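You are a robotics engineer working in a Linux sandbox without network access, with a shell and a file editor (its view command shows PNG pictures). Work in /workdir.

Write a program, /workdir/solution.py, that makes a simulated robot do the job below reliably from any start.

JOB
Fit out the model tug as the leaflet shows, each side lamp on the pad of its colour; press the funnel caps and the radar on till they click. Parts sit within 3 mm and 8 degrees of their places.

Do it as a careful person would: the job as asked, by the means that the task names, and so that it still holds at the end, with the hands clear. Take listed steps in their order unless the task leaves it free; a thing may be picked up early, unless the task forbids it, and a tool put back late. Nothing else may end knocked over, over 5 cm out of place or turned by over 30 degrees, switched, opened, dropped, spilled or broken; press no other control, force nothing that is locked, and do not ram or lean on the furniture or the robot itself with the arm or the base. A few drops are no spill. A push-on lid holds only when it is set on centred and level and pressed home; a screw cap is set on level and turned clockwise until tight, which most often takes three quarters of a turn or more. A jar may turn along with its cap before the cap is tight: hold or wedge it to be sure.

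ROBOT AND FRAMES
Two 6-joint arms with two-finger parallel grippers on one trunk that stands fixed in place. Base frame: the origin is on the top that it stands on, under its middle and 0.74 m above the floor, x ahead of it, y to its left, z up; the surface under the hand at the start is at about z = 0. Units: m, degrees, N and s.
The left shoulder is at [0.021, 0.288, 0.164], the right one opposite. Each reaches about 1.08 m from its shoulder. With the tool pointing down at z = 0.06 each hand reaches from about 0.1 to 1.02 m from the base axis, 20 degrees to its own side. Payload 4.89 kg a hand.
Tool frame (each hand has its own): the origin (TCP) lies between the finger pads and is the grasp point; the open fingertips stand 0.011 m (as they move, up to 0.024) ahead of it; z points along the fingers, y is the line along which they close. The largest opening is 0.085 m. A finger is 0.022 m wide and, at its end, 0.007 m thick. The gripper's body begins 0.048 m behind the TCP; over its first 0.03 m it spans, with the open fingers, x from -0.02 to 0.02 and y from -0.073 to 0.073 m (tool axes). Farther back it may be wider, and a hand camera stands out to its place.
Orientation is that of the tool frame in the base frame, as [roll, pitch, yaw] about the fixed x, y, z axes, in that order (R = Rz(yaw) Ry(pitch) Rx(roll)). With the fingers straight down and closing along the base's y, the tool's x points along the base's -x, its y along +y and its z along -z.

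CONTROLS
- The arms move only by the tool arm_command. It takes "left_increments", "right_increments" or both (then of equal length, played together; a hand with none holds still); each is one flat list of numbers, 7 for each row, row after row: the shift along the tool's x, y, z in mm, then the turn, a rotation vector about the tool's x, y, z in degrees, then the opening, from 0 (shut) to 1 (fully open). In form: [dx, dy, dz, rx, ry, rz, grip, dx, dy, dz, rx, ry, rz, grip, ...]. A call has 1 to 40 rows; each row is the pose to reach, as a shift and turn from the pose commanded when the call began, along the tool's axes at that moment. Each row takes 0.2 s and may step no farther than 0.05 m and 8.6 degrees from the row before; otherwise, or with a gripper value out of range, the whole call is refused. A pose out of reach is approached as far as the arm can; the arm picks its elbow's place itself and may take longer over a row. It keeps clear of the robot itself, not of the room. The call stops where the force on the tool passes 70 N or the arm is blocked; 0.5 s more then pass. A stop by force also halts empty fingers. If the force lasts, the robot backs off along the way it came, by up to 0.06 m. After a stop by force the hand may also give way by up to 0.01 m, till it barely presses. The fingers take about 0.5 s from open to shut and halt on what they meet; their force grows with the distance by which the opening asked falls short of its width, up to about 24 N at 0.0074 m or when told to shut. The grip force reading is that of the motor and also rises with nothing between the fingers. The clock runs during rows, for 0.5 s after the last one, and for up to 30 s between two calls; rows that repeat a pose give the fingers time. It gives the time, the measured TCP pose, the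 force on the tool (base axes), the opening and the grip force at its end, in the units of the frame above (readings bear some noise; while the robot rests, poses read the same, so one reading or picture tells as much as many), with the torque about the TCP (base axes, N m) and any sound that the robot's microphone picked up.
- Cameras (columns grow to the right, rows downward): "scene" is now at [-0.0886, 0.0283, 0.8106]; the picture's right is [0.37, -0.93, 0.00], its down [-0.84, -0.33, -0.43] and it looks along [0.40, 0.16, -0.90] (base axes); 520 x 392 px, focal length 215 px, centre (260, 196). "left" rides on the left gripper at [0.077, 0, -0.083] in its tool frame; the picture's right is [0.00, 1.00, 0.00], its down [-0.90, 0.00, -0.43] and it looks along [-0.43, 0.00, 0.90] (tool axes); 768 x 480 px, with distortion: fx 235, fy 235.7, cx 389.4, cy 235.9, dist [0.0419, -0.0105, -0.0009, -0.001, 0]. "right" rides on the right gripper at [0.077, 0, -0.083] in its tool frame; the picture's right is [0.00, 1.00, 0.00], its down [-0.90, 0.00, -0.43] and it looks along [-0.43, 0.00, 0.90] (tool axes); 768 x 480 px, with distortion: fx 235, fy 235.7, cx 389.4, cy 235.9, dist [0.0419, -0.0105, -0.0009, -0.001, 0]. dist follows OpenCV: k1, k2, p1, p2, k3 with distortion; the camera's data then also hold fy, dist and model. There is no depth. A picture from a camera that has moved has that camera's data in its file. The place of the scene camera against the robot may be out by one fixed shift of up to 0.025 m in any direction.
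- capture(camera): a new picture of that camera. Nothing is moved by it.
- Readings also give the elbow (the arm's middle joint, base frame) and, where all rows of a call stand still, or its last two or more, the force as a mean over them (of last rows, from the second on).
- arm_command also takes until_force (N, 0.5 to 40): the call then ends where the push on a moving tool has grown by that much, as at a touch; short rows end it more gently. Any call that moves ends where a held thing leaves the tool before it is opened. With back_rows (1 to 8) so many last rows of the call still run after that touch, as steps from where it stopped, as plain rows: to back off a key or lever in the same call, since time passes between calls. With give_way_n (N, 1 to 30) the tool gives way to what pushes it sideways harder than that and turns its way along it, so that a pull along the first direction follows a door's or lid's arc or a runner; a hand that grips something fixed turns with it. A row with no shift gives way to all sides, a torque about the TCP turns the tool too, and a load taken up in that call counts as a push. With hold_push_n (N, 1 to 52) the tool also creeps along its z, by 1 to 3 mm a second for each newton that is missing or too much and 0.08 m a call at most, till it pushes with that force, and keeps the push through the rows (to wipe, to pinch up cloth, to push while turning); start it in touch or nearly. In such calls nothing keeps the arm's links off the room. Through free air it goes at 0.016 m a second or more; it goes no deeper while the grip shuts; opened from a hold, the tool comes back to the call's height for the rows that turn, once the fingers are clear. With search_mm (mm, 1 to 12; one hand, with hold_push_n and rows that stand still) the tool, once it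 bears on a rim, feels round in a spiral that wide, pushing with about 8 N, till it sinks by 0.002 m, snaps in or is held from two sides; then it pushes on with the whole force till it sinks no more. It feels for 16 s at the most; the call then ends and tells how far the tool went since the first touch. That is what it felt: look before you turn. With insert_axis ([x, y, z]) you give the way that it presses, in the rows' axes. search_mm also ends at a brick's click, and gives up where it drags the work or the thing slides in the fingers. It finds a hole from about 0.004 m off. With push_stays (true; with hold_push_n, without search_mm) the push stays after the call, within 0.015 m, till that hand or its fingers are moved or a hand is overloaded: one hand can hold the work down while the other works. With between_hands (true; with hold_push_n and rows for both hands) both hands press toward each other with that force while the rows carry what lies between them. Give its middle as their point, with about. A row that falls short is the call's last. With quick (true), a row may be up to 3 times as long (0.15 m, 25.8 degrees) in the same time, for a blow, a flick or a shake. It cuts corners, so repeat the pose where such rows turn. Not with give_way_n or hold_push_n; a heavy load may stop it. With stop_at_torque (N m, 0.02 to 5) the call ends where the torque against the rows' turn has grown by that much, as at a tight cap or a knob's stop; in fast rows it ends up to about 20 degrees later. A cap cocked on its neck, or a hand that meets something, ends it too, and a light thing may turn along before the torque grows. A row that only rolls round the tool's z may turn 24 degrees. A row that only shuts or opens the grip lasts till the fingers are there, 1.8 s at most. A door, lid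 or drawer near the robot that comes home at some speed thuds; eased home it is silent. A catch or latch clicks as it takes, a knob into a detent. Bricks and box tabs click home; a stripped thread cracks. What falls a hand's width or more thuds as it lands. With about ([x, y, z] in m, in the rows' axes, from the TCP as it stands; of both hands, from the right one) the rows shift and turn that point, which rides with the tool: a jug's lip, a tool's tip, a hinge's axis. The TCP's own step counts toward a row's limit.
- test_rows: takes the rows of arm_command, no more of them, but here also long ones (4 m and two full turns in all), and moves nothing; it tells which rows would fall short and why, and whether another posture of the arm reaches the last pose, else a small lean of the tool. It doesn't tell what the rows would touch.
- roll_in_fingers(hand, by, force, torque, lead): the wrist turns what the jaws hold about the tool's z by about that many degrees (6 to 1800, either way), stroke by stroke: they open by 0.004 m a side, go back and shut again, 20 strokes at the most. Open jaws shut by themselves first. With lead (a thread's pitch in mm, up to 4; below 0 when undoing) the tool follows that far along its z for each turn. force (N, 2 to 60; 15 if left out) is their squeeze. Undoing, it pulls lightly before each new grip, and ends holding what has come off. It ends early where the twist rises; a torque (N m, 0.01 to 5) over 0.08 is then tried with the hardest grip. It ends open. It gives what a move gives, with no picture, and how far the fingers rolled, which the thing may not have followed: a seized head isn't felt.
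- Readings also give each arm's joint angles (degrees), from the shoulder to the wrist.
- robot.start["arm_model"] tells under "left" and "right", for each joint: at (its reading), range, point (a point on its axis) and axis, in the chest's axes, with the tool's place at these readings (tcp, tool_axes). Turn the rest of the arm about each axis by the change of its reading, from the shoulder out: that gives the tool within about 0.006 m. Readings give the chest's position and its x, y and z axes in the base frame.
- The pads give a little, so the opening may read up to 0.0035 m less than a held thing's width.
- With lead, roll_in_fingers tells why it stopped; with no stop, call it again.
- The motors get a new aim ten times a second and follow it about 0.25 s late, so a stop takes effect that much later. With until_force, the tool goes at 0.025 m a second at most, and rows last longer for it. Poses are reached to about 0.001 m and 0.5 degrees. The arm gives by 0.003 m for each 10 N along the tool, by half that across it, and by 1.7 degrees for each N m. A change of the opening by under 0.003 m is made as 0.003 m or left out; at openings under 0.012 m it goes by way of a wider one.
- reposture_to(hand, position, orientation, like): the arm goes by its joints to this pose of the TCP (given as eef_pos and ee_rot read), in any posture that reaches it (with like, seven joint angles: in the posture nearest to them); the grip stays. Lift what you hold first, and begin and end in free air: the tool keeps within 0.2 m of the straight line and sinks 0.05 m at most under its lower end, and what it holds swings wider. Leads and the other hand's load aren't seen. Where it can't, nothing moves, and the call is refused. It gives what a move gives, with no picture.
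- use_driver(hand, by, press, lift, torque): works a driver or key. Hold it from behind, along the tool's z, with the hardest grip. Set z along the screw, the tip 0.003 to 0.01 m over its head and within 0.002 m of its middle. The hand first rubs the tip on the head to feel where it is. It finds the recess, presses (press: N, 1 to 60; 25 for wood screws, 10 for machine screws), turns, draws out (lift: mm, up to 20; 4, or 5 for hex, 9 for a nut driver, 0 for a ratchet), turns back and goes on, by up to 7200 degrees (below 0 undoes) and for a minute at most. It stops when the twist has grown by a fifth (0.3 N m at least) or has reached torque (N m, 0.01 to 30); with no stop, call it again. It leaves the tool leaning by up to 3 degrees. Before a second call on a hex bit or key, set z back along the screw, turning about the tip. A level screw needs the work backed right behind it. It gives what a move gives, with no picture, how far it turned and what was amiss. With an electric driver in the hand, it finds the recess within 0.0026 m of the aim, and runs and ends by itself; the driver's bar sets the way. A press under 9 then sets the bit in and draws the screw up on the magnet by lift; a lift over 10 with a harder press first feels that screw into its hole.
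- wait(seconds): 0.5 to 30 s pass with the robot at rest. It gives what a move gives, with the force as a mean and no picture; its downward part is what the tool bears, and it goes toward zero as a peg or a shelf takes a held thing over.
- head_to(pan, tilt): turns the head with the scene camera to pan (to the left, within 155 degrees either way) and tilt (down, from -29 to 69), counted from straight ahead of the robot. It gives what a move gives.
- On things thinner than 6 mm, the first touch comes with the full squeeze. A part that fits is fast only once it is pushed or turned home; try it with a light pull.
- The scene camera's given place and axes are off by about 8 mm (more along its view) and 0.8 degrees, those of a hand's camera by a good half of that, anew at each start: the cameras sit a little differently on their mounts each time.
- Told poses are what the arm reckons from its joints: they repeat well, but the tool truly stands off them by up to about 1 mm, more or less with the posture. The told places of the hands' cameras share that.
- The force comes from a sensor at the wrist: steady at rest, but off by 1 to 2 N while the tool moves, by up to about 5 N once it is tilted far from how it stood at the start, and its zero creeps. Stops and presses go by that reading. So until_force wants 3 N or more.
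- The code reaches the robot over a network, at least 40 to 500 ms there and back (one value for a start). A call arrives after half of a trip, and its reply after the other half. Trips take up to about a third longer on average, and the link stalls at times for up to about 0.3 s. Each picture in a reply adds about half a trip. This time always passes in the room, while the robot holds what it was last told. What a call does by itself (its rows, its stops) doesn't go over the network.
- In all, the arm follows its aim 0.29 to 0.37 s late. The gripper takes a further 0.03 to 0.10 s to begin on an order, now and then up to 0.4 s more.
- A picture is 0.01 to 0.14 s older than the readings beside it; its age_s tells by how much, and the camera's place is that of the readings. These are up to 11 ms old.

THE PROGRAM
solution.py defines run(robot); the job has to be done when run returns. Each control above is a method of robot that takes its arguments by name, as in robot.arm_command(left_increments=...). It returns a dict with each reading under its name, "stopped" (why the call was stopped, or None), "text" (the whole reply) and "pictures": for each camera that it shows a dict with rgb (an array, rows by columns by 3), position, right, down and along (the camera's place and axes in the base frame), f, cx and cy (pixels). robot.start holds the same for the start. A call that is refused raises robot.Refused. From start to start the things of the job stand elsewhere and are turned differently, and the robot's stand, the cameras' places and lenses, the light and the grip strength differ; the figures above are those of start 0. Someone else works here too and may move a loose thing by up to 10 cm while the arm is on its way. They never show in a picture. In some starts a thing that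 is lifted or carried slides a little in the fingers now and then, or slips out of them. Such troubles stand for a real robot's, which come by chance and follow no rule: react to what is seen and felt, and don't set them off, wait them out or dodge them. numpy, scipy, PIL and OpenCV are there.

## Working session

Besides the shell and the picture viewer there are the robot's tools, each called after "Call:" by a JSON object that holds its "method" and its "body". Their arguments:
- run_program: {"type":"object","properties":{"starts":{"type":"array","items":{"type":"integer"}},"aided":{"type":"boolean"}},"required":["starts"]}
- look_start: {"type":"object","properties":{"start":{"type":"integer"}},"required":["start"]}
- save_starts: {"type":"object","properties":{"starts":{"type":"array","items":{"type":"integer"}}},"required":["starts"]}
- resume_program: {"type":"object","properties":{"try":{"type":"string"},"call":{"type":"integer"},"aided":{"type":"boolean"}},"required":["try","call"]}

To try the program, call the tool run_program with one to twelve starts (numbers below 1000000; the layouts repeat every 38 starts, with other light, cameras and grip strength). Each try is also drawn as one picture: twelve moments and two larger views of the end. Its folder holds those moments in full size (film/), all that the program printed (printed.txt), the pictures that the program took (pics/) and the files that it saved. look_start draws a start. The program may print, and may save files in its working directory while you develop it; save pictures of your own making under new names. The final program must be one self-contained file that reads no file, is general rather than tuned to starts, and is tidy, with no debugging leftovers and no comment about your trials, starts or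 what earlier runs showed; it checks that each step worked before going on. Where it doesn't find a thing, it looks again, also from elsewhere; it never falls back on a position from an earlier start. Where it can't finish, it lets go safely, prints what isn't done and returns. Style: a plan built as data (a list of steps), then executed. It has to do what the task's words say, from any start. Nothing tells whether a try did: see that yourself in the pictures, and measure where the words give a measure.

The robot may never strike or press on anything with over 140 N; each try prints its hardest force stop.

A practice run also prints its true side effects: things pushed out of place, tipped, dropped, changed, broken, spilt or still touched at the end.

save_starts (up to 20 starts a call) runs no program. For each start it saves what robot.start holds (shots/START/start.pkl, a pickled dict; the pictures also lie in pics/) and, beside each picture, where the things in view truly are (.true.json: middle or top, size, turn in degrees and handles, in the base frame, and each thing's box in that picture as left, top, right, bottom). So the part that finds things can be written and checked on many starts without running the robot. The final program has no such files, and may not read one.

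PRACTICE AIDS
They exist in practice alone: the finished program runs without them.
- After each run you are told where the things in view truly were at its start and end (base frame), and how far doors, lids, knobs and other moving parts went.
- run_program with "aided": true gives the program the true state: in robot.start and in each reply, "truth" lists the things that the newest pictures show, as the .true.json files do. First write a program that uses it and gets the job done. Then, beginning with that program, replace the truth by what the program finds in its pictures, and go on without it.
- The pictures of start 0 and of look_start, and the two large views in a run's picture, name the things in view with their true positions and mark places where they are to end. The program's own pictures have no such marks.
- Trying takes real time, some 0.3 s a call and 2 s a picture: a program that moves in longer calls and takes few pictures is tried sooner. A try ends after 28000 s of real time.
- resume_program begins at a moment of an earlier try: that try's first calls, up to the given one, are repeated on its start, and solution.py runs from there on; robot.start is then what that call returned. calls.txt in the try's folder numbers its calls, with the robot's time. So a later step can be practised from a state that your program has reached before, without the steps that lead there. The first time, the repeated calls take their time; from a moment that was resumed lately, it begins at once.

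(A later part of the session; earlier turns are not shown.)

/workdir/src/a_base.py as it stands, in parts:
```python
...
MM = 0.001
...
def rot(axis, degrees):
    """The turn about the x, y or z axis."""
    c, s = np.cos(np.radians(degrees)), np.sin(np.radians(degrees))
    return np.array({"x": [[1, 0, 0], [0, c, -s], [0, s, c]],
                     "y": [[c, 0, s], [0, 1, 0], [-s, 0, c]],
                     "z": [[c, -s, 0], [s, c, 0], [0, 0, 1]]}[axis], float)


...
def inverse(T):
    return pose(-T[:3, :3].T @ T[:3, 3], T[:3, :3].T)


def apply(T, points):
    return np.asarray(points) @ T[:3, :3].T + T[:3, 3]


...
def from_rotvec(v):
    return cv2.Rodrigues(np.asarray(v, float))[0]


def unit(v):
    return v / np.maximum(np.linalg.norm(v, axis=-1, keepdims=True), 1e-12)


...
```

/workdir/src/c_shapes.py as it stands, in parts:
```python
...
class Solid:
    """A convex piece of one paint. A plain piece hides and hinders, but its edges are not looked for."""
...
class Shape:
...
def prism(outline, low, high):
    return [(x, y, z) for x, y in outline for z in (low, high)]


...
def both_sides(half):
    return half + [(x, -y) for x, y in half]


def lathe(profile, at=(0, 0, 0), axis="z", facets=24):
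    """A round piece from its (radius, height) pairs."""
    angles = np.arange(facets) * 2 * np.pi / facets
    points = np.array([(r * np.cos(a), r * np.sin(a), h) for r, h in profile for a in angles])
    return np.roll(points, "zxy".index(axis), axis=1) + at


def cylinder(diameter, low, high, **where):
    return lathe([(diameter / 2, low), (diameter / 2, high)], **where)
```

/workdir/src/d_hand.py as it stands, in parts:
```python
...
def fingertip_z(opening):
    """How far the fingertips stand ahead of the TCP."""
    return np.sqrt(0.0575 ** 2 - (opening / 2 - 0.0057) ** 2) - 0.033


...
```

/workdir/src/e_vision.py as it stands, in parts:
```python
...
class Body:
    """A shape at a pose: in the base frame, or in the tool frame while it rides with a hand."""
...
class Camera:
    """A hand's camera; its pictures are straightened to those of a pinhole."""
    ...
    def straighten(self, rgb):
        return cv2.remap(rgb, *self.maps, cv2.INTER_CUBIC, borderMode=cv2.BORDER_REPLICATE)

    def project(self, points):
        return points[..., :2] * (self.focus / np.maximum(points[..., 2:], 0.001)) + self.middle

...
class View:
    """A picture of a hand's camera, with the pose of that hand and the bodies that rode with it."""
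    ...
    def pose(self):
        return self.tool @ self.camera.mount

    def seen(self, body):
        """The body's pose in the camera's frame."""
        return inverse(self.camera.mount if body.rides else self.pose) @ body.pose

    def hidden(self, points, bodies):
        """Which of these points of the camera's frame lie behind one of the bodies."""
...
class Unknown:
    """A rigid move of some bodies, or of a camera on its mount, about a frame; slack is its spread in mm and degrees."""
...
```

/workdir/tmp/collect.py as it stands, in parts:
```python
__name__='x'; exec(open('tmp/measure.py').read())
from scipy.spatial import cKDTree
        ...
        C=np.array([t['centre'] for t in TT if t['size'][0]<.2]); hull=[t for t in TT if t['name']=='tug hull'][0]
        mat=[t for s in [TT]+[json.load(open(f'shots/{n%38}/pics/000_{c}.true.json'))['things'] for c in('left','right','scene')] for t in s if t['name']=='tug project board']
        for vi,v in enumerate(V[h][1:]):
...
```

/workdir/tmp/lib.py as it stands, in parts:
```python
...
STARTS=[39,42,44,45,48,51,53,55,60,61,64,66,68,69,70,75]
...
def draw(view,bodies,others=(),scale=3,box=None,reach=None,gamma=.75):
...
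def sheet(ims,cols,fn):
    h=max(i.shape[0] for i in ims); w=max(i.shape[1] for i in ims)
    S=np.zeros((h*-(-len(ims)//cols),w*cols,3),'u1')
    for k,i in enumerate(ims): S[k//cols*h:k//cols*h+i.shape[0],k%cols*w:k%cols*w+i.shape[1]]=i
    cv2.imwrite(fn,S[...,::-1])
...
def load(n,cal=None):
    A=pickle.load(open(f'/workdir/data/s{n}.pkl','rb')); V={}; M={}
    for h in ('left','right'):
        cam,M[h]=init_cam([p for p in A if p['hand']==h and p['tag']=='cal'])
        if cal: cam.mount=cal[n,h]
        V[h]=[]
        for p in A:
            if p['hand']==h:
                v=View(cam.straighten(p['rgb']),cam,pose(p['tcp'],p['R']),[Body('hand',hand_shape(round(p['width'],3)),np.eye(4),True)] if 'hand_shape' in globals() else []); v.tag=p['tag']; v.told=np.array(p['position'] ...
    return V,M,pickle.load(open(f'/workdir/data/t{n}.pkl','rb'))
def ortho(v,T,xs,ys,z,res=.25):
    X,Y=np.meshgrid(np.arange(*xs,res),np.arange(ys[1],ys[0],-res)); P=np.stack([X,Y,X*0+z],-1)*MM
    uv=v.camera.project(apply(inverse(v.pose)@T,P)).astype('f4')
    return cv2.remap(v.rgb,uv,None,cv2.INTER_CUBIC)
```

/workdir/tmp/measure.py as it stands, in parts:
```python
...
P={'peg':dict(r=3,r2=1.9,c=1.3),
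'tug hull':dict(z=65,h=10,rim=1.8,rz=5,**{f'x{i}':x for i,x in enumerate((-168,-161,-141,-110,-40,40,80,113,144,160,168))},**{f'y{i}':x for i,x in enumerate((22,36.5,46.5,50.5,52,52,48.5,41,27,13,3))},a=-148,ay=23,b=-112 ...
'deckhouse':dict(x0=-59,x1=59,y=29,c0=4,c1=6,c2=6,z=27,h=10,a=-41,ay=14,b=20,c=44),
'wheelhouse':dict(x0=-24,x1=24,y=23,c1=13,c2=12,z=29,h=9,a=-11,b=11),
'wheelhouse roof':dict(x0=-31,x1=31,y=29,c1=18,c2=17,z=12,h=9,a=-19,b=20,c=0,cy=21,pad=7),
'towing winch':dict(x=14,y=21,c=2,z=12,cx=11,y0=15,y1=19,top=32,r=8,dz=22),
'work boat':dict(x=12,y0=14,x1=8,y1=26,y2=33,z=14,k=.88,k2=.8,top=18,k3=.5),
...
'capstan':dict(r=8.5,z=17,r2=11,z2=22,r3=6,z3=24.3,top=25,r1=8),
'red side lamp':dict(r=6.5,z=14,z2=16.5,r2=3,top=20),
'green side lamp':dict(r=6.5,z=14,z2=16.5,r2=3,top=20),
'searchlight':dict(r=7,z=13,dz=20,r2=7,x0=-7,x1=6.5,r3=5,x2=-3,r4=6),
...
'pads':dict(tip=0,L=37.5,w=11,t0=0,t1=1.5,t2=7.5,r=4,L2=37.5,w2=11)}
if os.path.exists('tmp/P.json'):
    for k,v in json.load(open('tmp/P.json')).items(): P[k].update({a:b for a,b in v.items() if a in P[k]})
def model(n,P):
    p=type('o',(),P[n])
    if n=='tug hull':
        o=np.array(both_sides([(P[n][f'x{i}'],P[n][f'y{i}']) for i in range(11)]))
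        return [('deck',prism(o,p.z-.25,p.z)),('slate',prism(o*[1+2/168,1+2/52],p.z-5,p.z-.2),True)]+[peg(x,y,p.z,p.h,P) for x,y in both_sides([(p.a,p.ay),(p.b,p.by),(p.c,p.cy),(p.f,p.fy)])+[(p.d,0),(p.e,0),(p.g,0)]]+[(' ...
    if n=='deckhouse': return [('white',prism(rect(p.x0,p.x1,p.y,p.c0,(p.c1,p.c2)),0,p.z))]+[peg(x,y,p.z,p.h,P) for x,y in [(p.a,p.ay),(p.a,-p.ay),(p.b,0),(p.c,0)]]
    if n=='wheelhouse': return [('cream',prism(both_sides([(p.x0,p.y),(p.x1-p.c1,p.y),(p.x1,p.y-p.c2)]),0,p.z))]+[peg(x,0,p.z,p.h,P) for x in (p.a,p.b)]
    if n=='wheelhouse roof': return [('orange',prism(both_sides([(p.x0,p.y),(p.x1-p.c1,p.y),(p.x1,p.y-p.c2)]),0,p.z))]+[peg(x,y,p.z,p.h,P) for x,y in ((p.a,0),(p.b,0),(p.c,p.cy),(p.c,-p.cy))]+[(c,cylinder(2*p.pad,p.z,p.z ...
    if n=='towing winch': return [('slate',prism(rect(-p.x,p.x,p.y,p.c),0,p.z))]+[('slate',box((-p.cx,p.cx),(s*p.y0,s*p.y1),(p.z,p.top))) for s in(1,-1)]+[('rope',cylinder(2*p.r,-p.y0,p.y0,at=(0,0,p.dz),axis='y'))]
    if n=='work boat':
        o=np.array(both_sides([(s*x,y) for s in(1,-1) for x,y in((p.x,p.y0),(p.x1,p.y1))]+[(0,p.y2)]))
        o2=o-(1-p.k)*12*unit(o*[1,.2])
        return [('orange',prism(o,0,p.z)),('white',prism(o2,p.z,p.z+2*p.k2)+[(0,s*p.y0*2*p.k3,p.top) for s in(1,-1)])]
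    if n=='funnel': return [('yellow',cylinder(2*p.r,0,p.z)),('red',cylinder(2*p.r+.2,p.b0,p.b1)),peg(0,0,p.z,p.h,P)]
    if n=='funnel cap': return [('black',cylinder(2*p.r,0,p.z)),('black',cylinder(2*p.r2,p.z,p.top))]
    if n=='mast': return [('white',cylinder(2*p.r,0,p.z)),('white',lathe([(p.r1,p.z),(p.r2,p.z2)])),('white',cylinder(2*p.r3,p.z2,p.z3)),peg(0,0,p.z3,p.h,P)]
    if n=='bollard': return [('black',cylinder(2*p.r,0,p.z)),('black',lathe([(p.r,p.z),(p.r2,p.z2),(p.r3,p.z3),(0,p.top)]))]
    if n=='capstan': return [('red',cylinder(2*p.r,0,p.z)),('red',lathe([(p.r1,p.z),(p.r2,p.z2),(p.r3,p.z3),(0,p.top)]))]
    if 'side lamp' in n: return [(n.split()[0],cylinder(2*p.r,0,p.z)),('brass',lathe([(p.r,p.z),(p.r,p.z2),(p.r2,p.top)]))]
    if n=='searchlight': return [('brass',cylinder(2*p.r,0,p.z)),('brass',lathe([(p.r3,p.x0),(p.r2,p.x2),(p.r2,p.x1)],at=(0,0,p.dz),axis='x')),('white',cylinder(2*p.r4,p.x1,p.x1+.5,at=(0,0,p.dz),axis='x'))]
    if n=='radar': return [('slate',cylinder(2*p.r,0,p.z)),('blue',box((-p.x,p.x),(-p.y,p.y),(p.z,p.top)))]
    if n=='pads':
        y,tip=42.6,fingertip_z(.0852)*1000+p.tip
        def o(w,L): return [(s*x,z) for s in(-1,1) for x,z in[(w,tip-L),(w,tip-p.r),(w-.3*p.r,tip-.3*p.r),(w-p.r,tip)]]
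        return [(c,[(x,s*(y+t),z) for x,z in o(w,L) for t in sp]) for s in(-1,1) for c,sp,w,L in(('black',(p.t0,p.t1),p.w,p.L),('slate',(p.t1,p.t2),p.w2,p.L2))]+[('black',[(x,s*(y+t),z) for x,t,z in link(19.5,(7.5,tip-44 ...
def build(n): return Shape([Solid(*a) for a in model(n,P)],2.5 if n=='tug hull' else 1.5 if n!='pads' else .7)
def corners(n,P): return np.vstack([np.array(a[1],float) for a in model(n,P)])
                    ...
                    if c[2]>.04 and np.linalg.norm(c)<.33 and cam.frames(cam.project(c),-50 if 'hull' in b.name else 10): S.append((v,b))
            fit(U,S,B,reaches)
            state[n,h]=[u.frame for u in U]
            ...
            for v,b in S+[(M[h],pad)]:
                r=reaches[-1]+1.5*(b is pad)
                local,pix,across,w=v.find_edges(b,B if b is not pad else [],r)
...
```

View /workdir/tmp/a.png

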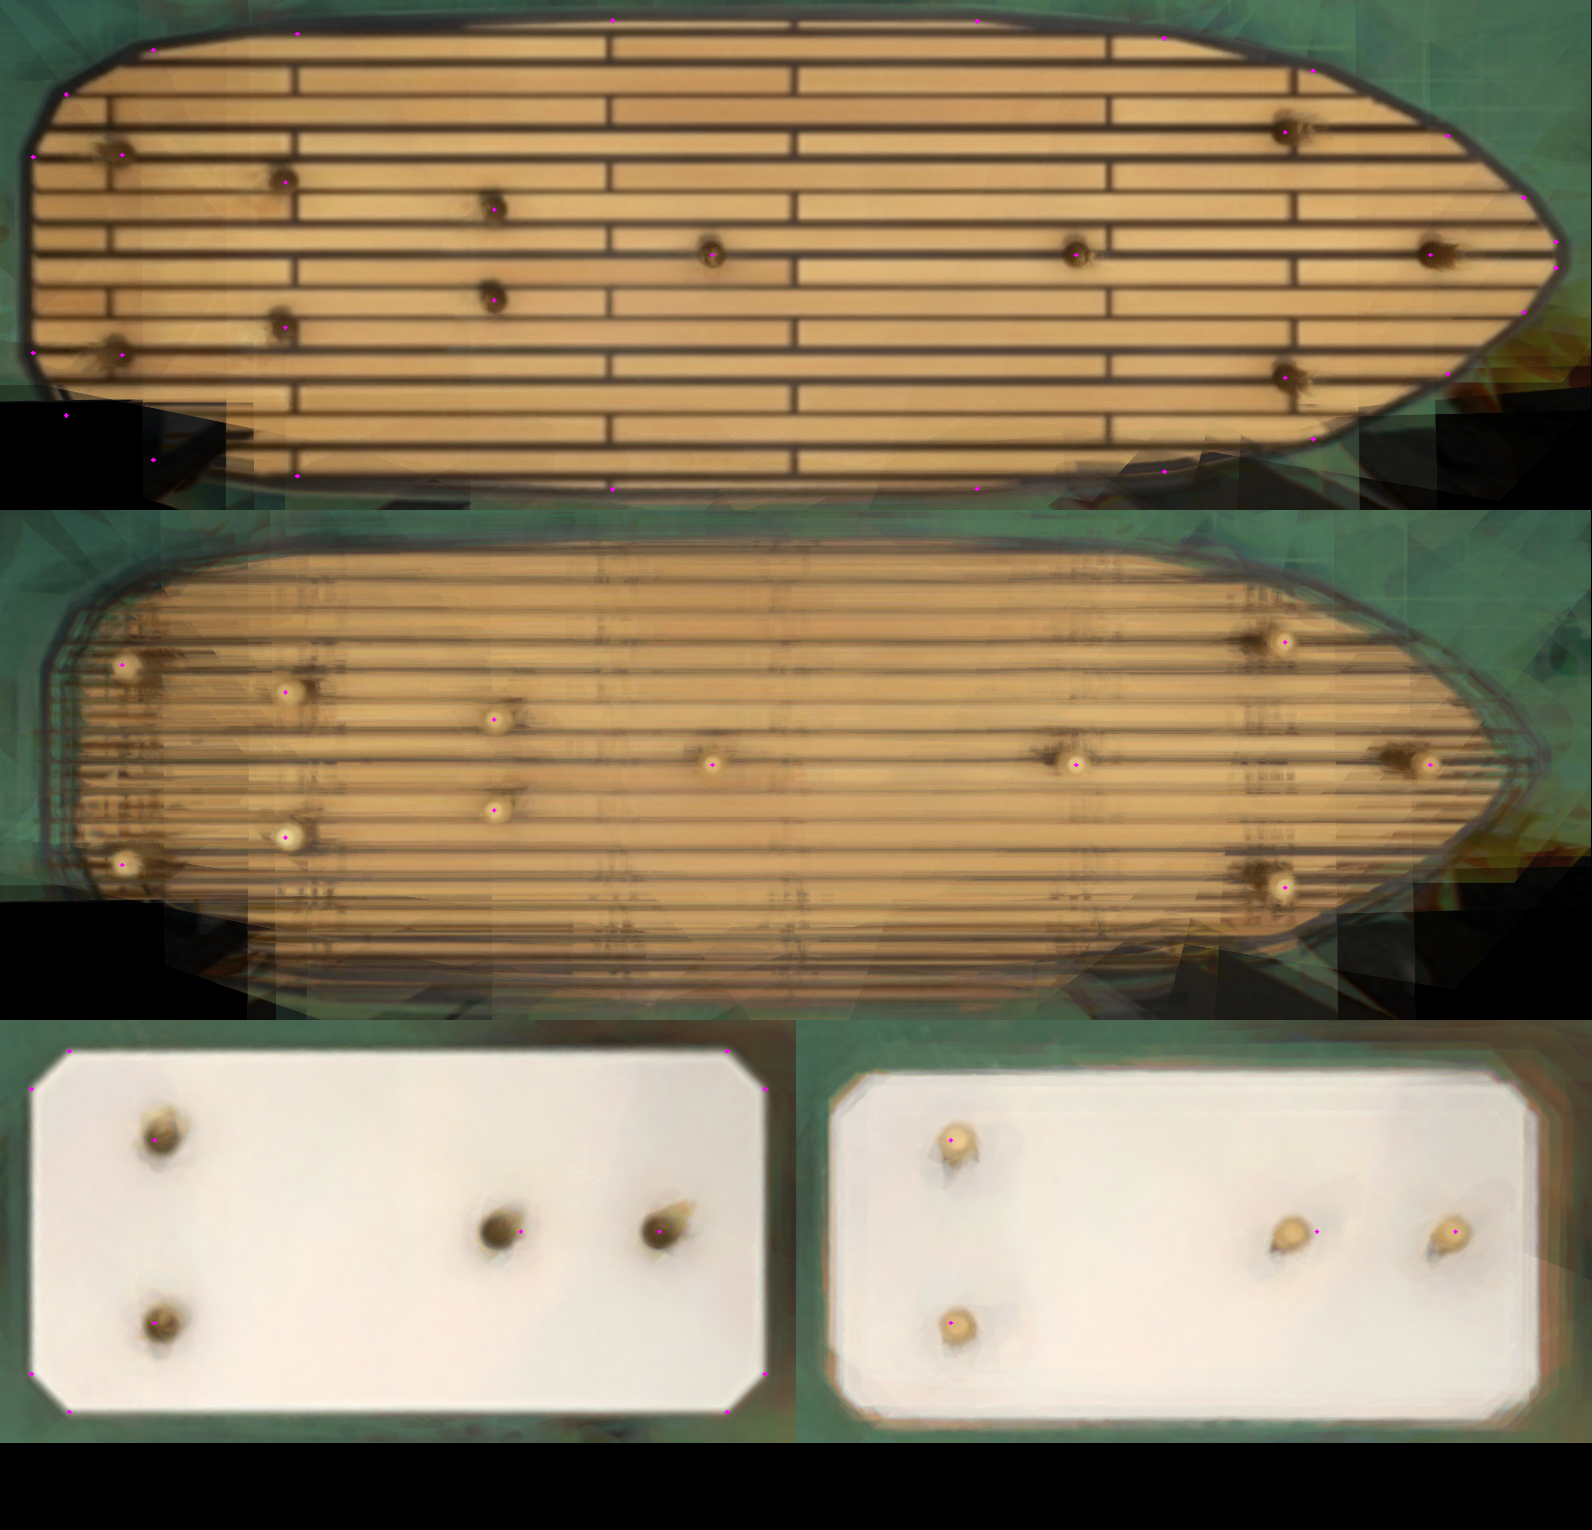

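```bash
cd /workdir; export OMP_NUM_THREADS=1; python - <<'E'
import json
P=json.load(open('tmp/P.json'))
P['deckhouse'].update(a=-38,ay=15,b=16,c=42); P['tug hull'].update(x2=-145,y2=44.7,x3=-115,y3=48.7,x4=-50)
P['pads']=dict(tip=0,L=37.5,w=11,t0=0,t1=1.3,t2=7,r=4,L2=37.5,w2=11)
json.dump(P,open('tmp/P.json','w'))
s=open('tmp/measure.py').read()
a=s.index("        return [(c,[(x,s*(y+t),z)"); b=s.index('def build')
s=s[:a]+"""        return [('slate',[(x,s*(y+t),z) for x,z in o(p.w2,p.L2)[4:]+[(p.w2-.1,tip-p.L2)] for t in (p.t1,p.t2)]) for s in(1,-1)]+[('black',[(x,s*(y+p.t0+(p.t1-p.t0)*(x+p.w)/(p.w+p.w2)+t),z) for x,z in o(p.w,p.L)[:4]+o(p.w2,p.L2)[4:] for t in(0,.05)]) for s in(1,-1)]+[('black',box((-11,9),(s*(y+1.4),s*(y+8)),(tip-45,tip-20)),True) for s in(1,-1)]
"""+s[b:]
open('tmp/measure.py','w').write(s)
E
python tmp/measure.py "[(2.5,),(2,),(2,),(1.5,),(1.5,)]" | grep -E "^[0-9] |deckh|tug|pads"
cat > tmp/t.py <<'E'
__name__='x'; exec(open('tmp/measure.py').read())
state=pickle.load(open('tmp/state.pkl','rb')); ims=[]
sh=build('pads')
for n in STARTS:
    V,M,TT=load(n)
    for h in V:
        cam=V[h][0].camera; cam.mount=state[n,h][0]; pad=Body('pads',sh,np.eye(4),True); c=cam.project(apply(inverse(cam.mount),[0,-.043,.011]))
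        if n==39: ims.append(draw(M[h],[pad],box=(c[0]-90,c[1]-20,c[0]+30,c[1]+100),scale=400,gamma=.6,reach=2))
        u=Unknown([pad],pad.pose,(2,2,2,.01,.01,.01)); fit([u],[(M[h],pad)],[],(3,2,1.5)); print((u.moved*1000)[:3],end=' ')
    print()
A=pickle.load(open('runs/006_start33/shots.pkl','rb'))
for i in (46,51): cam=Camera(A[i],np.eye(4)); im=cam.straighten(A[i]['rgb']); ims.append(cv2.resize(im[:280,260:540],(400,400),interpolation=cv2.INTER_CUBIC))
sheet(ims,4,'tmp/a.png')
E
python tmp/t.py 2>/dev/null
```

```text
0 0.38797081504314657 {'tug hu': 0.39, 'wheelh': 0.26, 'towing': 0.37, 'work b': 0.37, 'green ': 0.23, 'deckho': 0.18, 'red si': 0.23, 'pads': 0.68, 'funnel': 0.26, 'bollar': 0.22, 'mast': 0.27, 'search': 0.27, 'capsta': 0.21}
1 0.2820896541092953 {'tug hu': 0.36, 'wheelh': 0.26, 'towing': 0.37, 'work b': 0.37, 'green ': 0.23, 'deckho': 0.17, 'red si': 0.23, 'pads': 0.49, 'funnel': 0.26, 'bollar': 0.22, 'mast': 0.26, 'search': 0.26, 'capsta': 0.2}
2 0.356910794241728 {'tug hu': 0.36, 'wheelh': 0.26, 'towing': 0.37, 'work b': 0.36, 'green ': 0.23, 'deckho': 0.17, 'red si': 0.23, 'pads': 0.5, 'funnel': 0.26, 'bollar': 0.22, 'mast': 0.26, 'search': 0.26, 'capsta': 0.2}
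3 0.3098755125380253 {'tug hu': 0.34, 'wheelh': 0.25, 'towing': 0.36, 'work b': 0.34, 'green ': 0.23, 'deckho': 0.17, 'red si': 0.22, 'pads': 0.5, 'funnel': 0.26, 'bollar': 0.21, 'mast': 0.25, 'search': 0.25, 'capsta': 0.2}
4 0.41878118720716556 {'tug hu': 0.34, 'wheelh': 0.25, 'towing': 0.36, 'work b': 0.34, 'green ': 0.23, 'deckho': 0.17, 'red si': 0.22, 'pads': 0.51, 'funnel': 0.26, 'bollar': 0.21, 'mast': 0.25, 'search': 0.25, 'capsta': 0.2}
tug hull z=65.94 h=8.96 rim=1.80 rz=5.00 x0=-167.83 x1=-160.89 x2=-144.14 x3=-115.18 x4=-50.03 x5=39.75 x6=81.71 x7=114.26 x8=143.45 x9=160.24 x10=167.16 y0=21.54 y1=34.66 y2=44.56 y3=48.03 y4=51.46 y5=51.46 y6=47.59 y7=40.35 y8=26.19 y9=12.52 y10=2.92 a=-148.26 ay=21.99 b=-112.33 by=15.96 c=-66.41 cy=9.98 d=-18.38 e=61.63 f=107.61 fy=26.99 g=139.60
deckhouse x0=-59.03 x1=59.05 y=29.05 c0=6.11 c1=6.08 c2=6.13 z=27.51 h=9.23 a=-37.96 ay=15.01 b=16.06 c=42.04
pads tip=-0.05 L=37.37 w=9.65 t0=-0.50 t1=1.98 t2=7.12 r=1.91 L2=36.79 w2=10.34
[-0.02  0.51 -0.18] [-0.14  0.21  0.21] 
[ 0.1  -0.   -0.07] [-0.22  0.16  0.14] 
[0.05 0.06 0.38] [0.16 0.11 0.51] 
[-0.21  0.16 -0.51] [-0.15  0.27  0.34] 
[0.01 0.33 0.08] [-0.24  0.22  0.37] 
[ 0.03 -0.05 -0.04] [-0.14  0.16  0.18] 
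[ 0.03  0.26 -0.25] [0.1  0.14 0.25] 
[-0.16 -0.03 -0.21] [-0.01  0.07 -0.03] 
[0.07 0.1  0.14] [-0.07  0.13 -0.04] 
[-0.11  0.19 -0.3 ] [-0.11  0.04  0.12] 
[-0.11 -0.03 -0.31] [-0.05  0.04  0.27] 
[ 0.04  0.19 -0.24] [0.   0.09 0.15] 
[ 0.14  0.16 -0.  ] [-0.    0.11  0.16] 
[-0.25  0.1   0.09] [-0.21  0.29  0.3 ] 
[0.04 0.31 0.01] [-0.15  0.05  0.64] 
[-0.07  0.11 -0.04] [-0.17  0.12 -0.03] 
```

View /workdir/tmp/a.png

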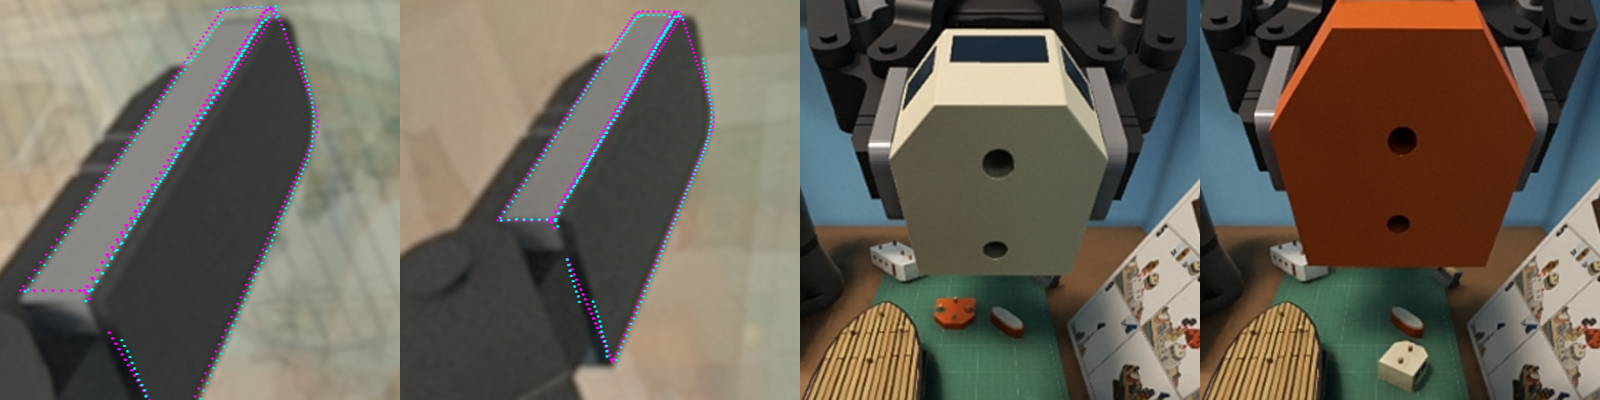

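```bash
cd /workdir; export OMP_NUM_THREADS=1; python - <<'E'
import json
P=json.load(open('tmp/P.json'))
P['pads']=dict(tip=0,L=37.5,w=11,t0=0,t1=1.5,t2=7,r=4,L2=37.5,w2=11)
json.dump(P,open('tmp/P.json','w'))
s=open('tmp/measure.py').read()
a=s.index("        return [('slate',[(x,s*(y+t),z)"); b=s.index('def build')
s=s[:a]+"""        return [(c,[(x,s*(y+t),z) for x,z in o(w,L) for t in sp]) for s in(-1,1) for c,sp,w,L in(('black',(p.t0,p.t1),p.w,p.L),('slate',(p.t1,p.t2),p.w2,p.L2))]+[('black',box((-11,9),(s*(y+.5),s*(y+8)),(tip-42,tip-20)),True) for s in(1,-1)]
"""+s[b:]
s=s.replace("r=reaches[-1]+1.5*(b is pad)","r=reaches[-1]").replace("            fit(U,S,B,reaches)","            fit(U,S+[(M[h],Body('pads',SH['pads'],np.eye(4),True))],B,reaches)")
open('tmp/measure.py','w').write(s)
E
python tmp/measure.py "[(4,3,2),(2,1.5),(2,1.5),(1.5,),(1.5,)]" 1 | grep -E "^[0-9]+ |deckh|tug|pads|wheel"
cat > tmp/t.py <<'E'
__name__='x'; exec(open('tmp/measure.py').read())
A=pickle.load(open('runs/006_start33/shots.pkl','rb'))
for i,nm,pts,holes in ((46,'wheelhouse',[(104,274),(274,274),(90,153),(307,158),(131,105),(266,106)],[(198,163),(195,249)]),(51,'wheelhouse roof',[(107,266),(286,266),(70,126),(335,129),(129,29),(282,28)],[(202,140),(198,223)])):
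    cam=Camera(A[i],np.eye(4)); im=cam.straighten(A[i]['rgb']); p=type('o',(),P[nm]); v=View(im,cam,np.eye(4),[]); cam.mount=np.eye(4)
    px=lambda a:(np.array(a,float)+.5)*.7-.5+[260,0]
    O=np.array([(p.x0,-p.y,0),(p.x0,p.y,0),(p.x1-p.c1,-p.y,0),(p.x1-p.c1,p.y,0),(p.x1,-p.y+p.c2,0),(p.x1,p.y-p.c2,0)])*MM
    K=np.array([[cam.focus,0,cam.middle[0]],[0,cam.focus,cam.middle[1]],[0,0,1]],float)
    ok,r,t=cv2.solvePnP(O,px(pts),K,None); b=Body(nm,build(nm),pose(t.ravel(),from_rotvec(r)))
    fit([Unknown([b],b.pose,(5,5,5,5,5,5))],[(v,b)],[],(3,2,1.5,1.5))
    o=ortho(v,b.pose,(-30,30),(-10,10),0,res=.1).astype(float).mean(2); m=o<.7*np.median(o); lab,k=ndimage.label(m)
    for j in range(1,k+1):
        yy,xx=np.nonzero(lab==j)
        if 1000<len(xx)<5000: print(nm,'hole x',xx.min()*.1-30,xx.max()*.1-30,(xx.min()+xx.max())*.05-30,'y',10-yy.min()*.1,10-yy.max()*.1)
E
python tmp/t.py 2>/dev/null; python -c "
import json; d=json.load(open('shots/0/pics/000_left.true.json')); print([k for k in d], d['things'][0])"; ls start0/pics
```

```text
0 0.17050720933904598 {'tug hu': 0.36, 'wheelh': 0.26, 'towing': 0.37, 'work b': 0.36, 'green ': 0.23, 'deckho': 0.18, 'red si': 0.23, 'pads': 0.3, 'funnel': 0.26, 'bollar': 0.22, 'mast': 0.26, 'search': 0.27, 'capsta': 0.2}
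1 0.07505531073914232 {'tug hu': 0.34, 'wheelh': 0.25, 'towing': 0.35, 'work b': 0.34, 'green ': 0.23, 'deckho': 0.18, 'red si': 0.22, 'pads': 0.16, 'funnel': 0.26, 'bollar': 0.22, 'mast': 0.25, 'search': 0.26, 'capsta': 0.21}
2 0.07437487683670298 {'tug hu': 0.34, 'wheelh': 0.25, 'towing': 0.35, 'work b': 0.34, 'green ': 0.23, 'deckho': 0.18, 'red si': 0.23, 'pads': 0.16, 'funnel': 0.26, 'bollar': 0.22, 'mast': 0.25, 'search': 0.26, 'capsta': 0.2}
3 0.07166565079045276 {'tug hu': 0.34, 'wheelh': 0.25, 'towing': 0.35, 'work b': 0.34, 'green ': 0.23, 'deckho': 0.18, 'red si': 0.22, 'pads': 0.16, 'funnel': 0.26, 'bollar': 0.22, 'mast': 0.25, 'search': 0.26, 'capsta': 0.2}
39 left [-0.47 -2.58 15.55 -0.27 -0.09  0.13] mean off [-0.09  0.24  0.01] told-tcp [ 0.31 -0.87 -0.08]
39 right [-3.78  3.11  1.35  0.14  0.03 -0.28] mean off [-0.    0.05  0.17] told-tcp [-0.05 -0.31  0.01]
42 left [ 6.04 -1.09 -5.47  0.06  0.07  0.08] mean off [-0.    0.06  0.07] told-tcp [ 1.08  1.13 -0.04]
42 right [  0.53  -1.87 -11.12  -0.55  -0.24   0.57] mean off [-0.08  0.15  0.04] told-tcp [ 0.63  0.47 -1.62]
44 left [-0.14 -0.96 -1.16 -0.1   0.49 -0.01] mean off [-0.14  0.05  0.04] told-tcp [ 0.04 -1.09 -0.02]
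44 right [-0.9   0.86 10.82 -0.06  0.27  0.34] mean off [-0.37  0.03  0.23] told-tcp [-0.01 -0.31  0.13]
4 0.06777170017279195 {'tug hu': 0.34, 'wheelh': 0.25, 'towing': 0.35, 'work b': 0.34, 'green ': 0.23, 'deckho': 0.18, 'red si': 0.23, 'pads': 0.16, 'funnel': 0.26, 'bollar': 0.22, 'mast': 0.25, 'search': 0.26, 'capsta': 0.2}
tug hull z=65.88 h=8.95 rim=1.80 rz=5.00 x0=-167.82 x1=-161.07 x2=-143.64 x3=-115.43 x4=-50.07 x5=39.68 x6=82.18 x7=114.60 x8=143.47 x9=160.30 x10=167.16 y0=21.49 y1=34.44 y2=44.70 y3=47.89 y4=51.45 y5=51.46 y6=47.53 y7=40.23 y8=26.17 y9=12.50 y10=2.94 a=-148.25 ay=21.99 b=-112.31 by=15.95 c=-66.39 cy=9.98 d=-18.36 e=61.65 f=107.64 fy=26.99 g=139.63
deckhouse x0=-59.00 x1=59.05 y=29.05 c0=6.10 c1=6.10 c2=6.12 z=27.47 h=9.20 a=-37.93 ay=15.00 b=16.06 c=42.04
wheelhouse x0=-24.40 x1=24.75 y=23.09 c1=11.01 c2=11.06 z=29.52 h=7.80 a=-12.31 b=11.68
wheelhouse roof x0=-31.13 x1=31.14 y=29.16 c1=18.12 c2=16.13 z=11.66 h=8.90 a=-19.98 b=20.00 c=-0.99 cy=20.96 pad=7.31
pads tip=0.11 L=37.26 w=10.81 t0=0.04 t1=1.61 t2=6.78 r=4.14 L2=37.20 w2=10.82
wheelhouse hole x -16.5 -9.899999999999999 -13.2 y 3.3999999999999995 -3.5
wheelhouse hole x 10.0 16.400000000000006 13.200000000000003 y 3.3 -3.3000000000000007
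wheelhouse roof hole x -16.1 -9.799999999999997 -12.95 y 3.1999999999999993 -3.3000000000000007
wheelhouse roof hole x 8.0 14.300000000000004 11.150000000000006 y 3.1999999999999993 -3.3000000000000007
['time_s', 'things'] {'name': 'tug hull', 'centre': [0.265, 0.105, 0.046], 'size': [0.343, 0.109, 0.075], 'yaw': -90.0, 'tilt': 0, 'foot_top_z': [0.008, 0.083], 'box': [258, -18, 469, -13]}
000_left.json
000_left.png
000_right.json
000_right.png
000_scene.json
000_scene.png
```

```bash
cd /workdir; cat > src/d_parts.py <<'E'


# ---------------------------------------------------------------- the kit: origins at the foot, x toward the bow, z up

PEG_HEIGHT, MAT_HEIGHT, DECK_HEIGHT = 0.009, 0.008, 0.066


def pegs(z, height, places=((0, 0),)):
    return [Solid("peg", lathe([(3, 0), (3, height - 1.6), (1.8, height)], at=(x, y, z), facets=16)) for x, y in places]


def hull_shape():
    deck = np.array(both_sides([(-167.5, 21.5), (-160.7, 34.5), (-143.3, 44.7), (-115, 48), (-50, 51.5), (40, 51.5),
                                (82.5, 47.5), (115, 40.2), (143.8, 26.2), (160.6, 12.5), (167.5, 3)]))
    places = both_sides([(-148, 22), (-112, 16), (-66, 10), (108, 27)]) + [(-18, 0), (62, 0), (140, 0)]
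    return Shape([Solid("deck", prism(deck, 65.7, 66)), *pegs(66, 9, places),
                  Solid("slate", prism(deck * (1.024, 1.058), 58, 65.7) + prism(deck * (0.85, 0.6), 12, 13), plain=True),
                  Solid("black", box((-135, 135), (-45, 45), (0, 12)), plain=True)], 2.5)


def boat_shape():
    hull = np.array(both_sides([(12, 15.5), (8.3, 26.3), (0, 33), (-8.3, 26.3), (-12, 15.5)]))
    return Shape([Solid("orange", prism(hull, 0, 15.7)), Solid("white", prism(hull - 1.7 * unit(hull * (1, 0.2)), 15.7, 17.8))])


def lamp_shape(colour):
    return Shape([Solid(colour, cylinder(12.8, 0, 16)), Solid("brass", lathe([(6.4, 16), (6.4, 17), (3, 20)]))], 1.2)


def pads_shape(opening):
    """The finger pads as their own camera sees them."""
    y, tip = opening / 2 / MM, fingertip_z(opening) / MM + 0.1
    face = [(side * x, tip - z) for side in (-1, 1) for x, z in ((10.8, 37.2), (10.8, 4.1), (9.6, 1.2), (6.7, 0))]
    layers = [Solid(paint, [(x, side * (y + t), z) for x, z in face for t in span])
              for side in (-1, 1) for paint, span in (("black", (0, 1.6)), ("slate", (1.6, 6.8)))]
    return Shape(layers + [Solid("black", box((-11, 9), (side * (y + 0.5), side * (y + 8)), (tip - 42, tip - 20)), plain=True)
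                           for side in (-1, 1)], 0.7)


SHAPES = {
    "mat": Shape([Solid("mat", box((-140, 140), (-390, 390), (0, 8)))], 6),
    "leaflet": Shape([Solid("white", [(x, y, z) for x, z in ((0, 1), (150, 262), (150.3, 261.8)) for y in (-210, 210)]),
                      Solid("slate", [(x, y, z) for x, z in ((1, 0), (153, 261), (153, 0)) for y in (-208, 208)], plain=True)], 6),
    "hull": hull_shape(),
    "deckhouse": Shape([Solid("white", prism(both_sides([(-59, 23), (-53, 29), (53, 29), (59, 23)]), 0, 27.8)),
                        *pegs(27.8, 9, [(-38, 15), (-38, -15), (16, 0), (42, 0)])], 2),
    "roof": Shape([Solid("orange", prism(both_sides([(-30, 29), (14, 29), (32, 13)]), 0, 11.8)),
                   Solid("red", cylinder(14.6, 11.8, 12, at=(0, 21, 0))), Solid("green", cylinder(14.6, 11.8, 12, at=(0, -21, 0))),
                   *pegs(11.8, 9, [(-19, 0), (21, 0), (0, 21), (0, -21)])]),
    "wheelhouse": Shape([Solid("cream", prism(both_sides([(-24, 23), (14, 23), (25, 12)]), 0, 29.8)),
                         *pegs(29.8, 8, [(-12, 0), (12, 0)])]),
    "work boat": boat_shape(),
    "winch": Shape([Solid("slate", prism(both_sides([(-14, 19), (-12, 21), (12, 21), (14, 19)]), 0, 12.2)),
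                    *(Solid("slate", box((-9.5, 9.5), (side * 15.2, side * 18.6), (12.2, 31.3))) for side in (-1, 1)),
                    Solid("rope", cylinder(15, -15.2, 15.2, at=(0, 0, 22.6), axis="y"))]),
    "funnel": Shape([Solid("yellow", cylinder(22, 0, 39.7)), Solid("red", cylinder(22.2, 25.8, 32.5)), *pegs(39.7, 8)]),
    "capstan": Shape([Solid("red", cylinder(17.6, 0, 17)), Solid("red", lathe([(7.8, 17), (11.1, 22.7), (6, 24.3), (0, 25)]))]),
    "mast": Shape([Solid("white", cylinder(17.3, 0, 15.3)), Solid("white", lathe([(5.8, 15.3), (4.7, 52)])),
                   Solid("white", cylinder(18.2, 52, 55)), *pegs(55, 7.5)]),
    "radar": Shape([Solid("slate", cylinder(16, 0, 13)), Solid("blue", box((-4.5, 4.5), (-19, 19), (13, 20)))], 1.2),
    "funnel cap": Shape([Solid("black", cylinder(22.8, 0, 11.8)), Solid("black", cylinder(10, 11.8, 15.9))], 1.2),
    "searchlight": Shape([Solid("brass", cylinder(13.8, 0, 13.3)),
                          Solid("brass", lathe([(4.9, -6.4), (6.9, -3.2), (6.9, 6.4)], at=(0, 0, 19.6), axis="x")),
                          Solid("white", cylinder(12.2, 6.4, 6.9, at=(0, 0, 19.6), axis="x"))], 1.2),
    "bollard": Shape([Solid("black", cylinder(12.6, 0, 16)), Solid("black", lathe([(6.3, 16), (8, 18.5), (5.1, 19.5), (0, 20)]))], 1.2),
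    "red lamp": lamp_shape("red"),
    "green lamp": lamp_shape("green"),
}
E
cat >> tmp/lib.py <<'E'
NAMES={'tug hull':'hull','wheelhouse roof':'roof','towing winch':'winch','red side lamp':'red lamp','green side lamp':'green lamp','tug project board':'mat'}
def short(n): return NAMES.get(n,'leaflet' if 'leaflet' in n else n)
def all_truth(n):
    import json
    TT=pickle.load(open(f'/workdir/data/t{n}.pkl','rb')) if os.path.exists(f'/workdir/data/t{n}.pkl') else []
    for c in('left','right','scene'):
        for t in json.load(open(f'/workdir/shots/{n%38}/pics/000_{c}.true.json'))['things']:
            if not any(u['name']==t['name'] and np.linalg.norm(np.subtract(u['centre'],t['centre']))<.004 for u in TT): TT.append(t)
    return [dict(t,name=short(t['name'])) for t in TT]
def wire(v,bodies,gamma=.7):
    im=(255*(np.clip(v.rgb,0,255)/255.)**gamma).astype('u1')
    for b in bodies:
        for so in b.shape.solids:
            P=apply(v.seen(b),so.corners)
            if P[:,2].min()>.01: cv2.polylines(im,[cv2.convexHull((v.camera.project(P)*8).astype('i4'))],True,(255,0,255),1,cv2.LINE_AA,3)
    return im
E
cat > tmp/t.py <<'E'
exec(open('tmp/lib.py').read())
state=pickle.load(open('tmp/state.pkl','rb')); cal={k:v[0] for k,v in state.items()}; pickle.dump(cal,open('tmp/cal.pkl','wb'))
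for n in range(38):
    T={t['name']:t for t in all_truth(n)}
    if 'leaflet' in T: print(n,T['leaflet'],T.get('mat',{}).get('centre'),T.get('mat',{}).get('yaw'))
ims=[]
for n,h,k in ((39,'left',4),(39,'left',11),(42,'right',8),(42,'left',6)):
    V,M,TT=load(n,cal); t=TT[0]; b=Body('hull',SHAPES['hull'],pose([*t['centre'][:2],.008],rot('z',t['yaw']))); v=V[h][k]
    ims.append(wire(v,[b]+v.riders,.55))
sheet(ims,2,'tmp/a.png')
E
python tmp/t.py
```

```text
(no output)
```

View /workdir/tmp/a.png

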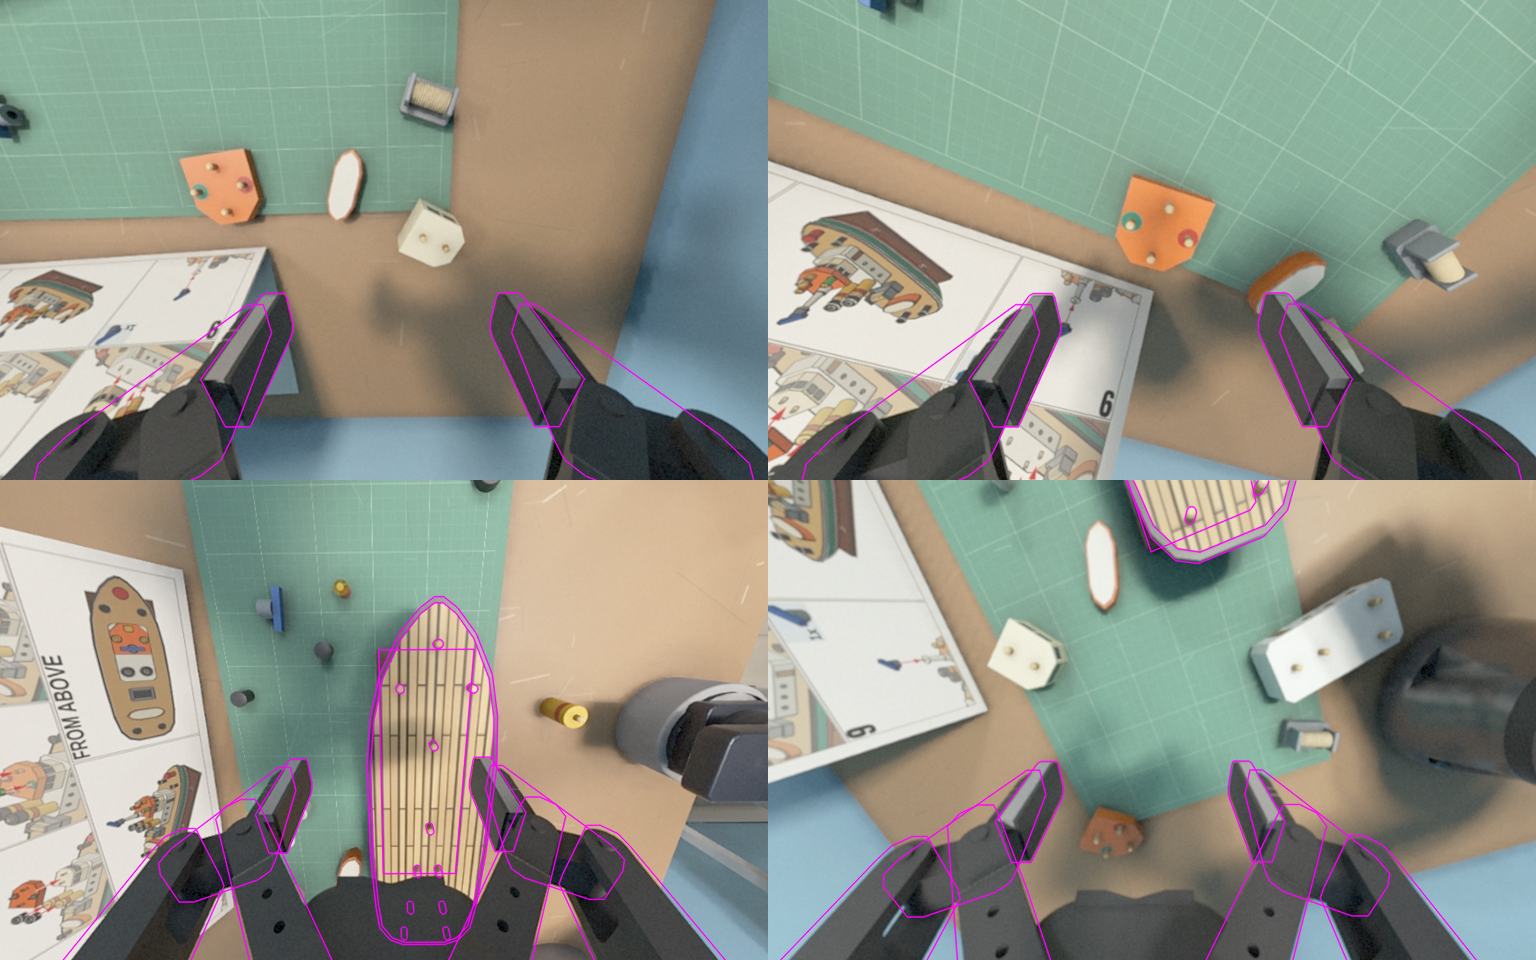

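```bash
cd /workdir; cat > tmp/t.py <<'E'
exec(open('tmp/lib.py').read())
cal=pickle.load(open('tmp/cal.pkl','rb'))
print({t['name'] for n in list(range(38))+STARTS for t in all_truth(n)})
ims=[]
for n,h,k in ((39,'left',5),(42,'left',2),(42,'right',3),(42,'left',7)):
    V,M,TT=load(n,cal); t=TT[0]; b=Body('hull',SHAPES['hull'],pose([*t['centre'][:2],.008],rot('z',t['yaw']))); v=V[h][k]
    im=wire(v,[b],.45); Y,X=np.mgrid[0:480,0:768]; P=np.stack([(X-v.camera.middle[0])/v.camera.focus,(Y-v.camera.middle[1])/v.camera.focus,X*0+1],-1)*.2
    m=v.hidden(P.reshape(-1,3),[]).reshape(480,768).astype('u1'); im[(m-cv2.erode(m,None))>0]=(255,255,0)
    ims.append(im)
sheet(ims,2,'tmp/a.png')
E
python tmp/t.py; cat tmp/room.py | head -30
```

```text
{'work boat', 'funnel', 'leaflet', 'mast', 'bollard', 'hull', 'roof', 'red lamp', 'searchlight', 'green lamp', 'funnel cap', 'wheelhouse', 'capstan', 'winch', 'deckhouse', 'mat', 'radar'}
import pickle,cv2,numpy as np
def proj(p,P):
    d=P-p['position']; z=np.maximum(d@p['along'],1e-3); x=d@p['right']/z; y=d@p['down']/z
    return p['f']*x+p['cx'],p['f']*y+p['cy']
X,Y=np.meshgrid(np.arange(0.9,-0.3,-0.004),np.arange(0.9,-0.7,-0.004),indexing='ij'); G=np.stack([X,Y,X*0],-1)
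ims=[]
for s in [0,5,7,12,14,17,24,28,37,30,6,10]:
    p=pickle.load(open(f'shots/{s}/start.pkl','rb'))['pictures']['scene']
    u,v=proj(p,G); im=cv2.remap(p['rgb'][...,::-1],u.astype('f4'),v.astype('f4'),1)
    for y in (0.7,0.6,0.5,0): cv2.line(im,(int((0.9-y)/.004),0),(int((0.9-y)/.004),300),(0,0,255),1)
    for x in (0.7,0.5,0): cv2.line(im,(0,int((0.9-x)/.004)),(400,int((0.9-x)/.004)),(0,0,255),1)
    cv2.putText(im,str(s),(5,20),0,0.7,(0,255,255),2); ims.append(im)
cv2.imwrite('tmp/a.png',np.vstack([np.hstack(ims[i*4:i*4+4]) for i in range(3)]))
```

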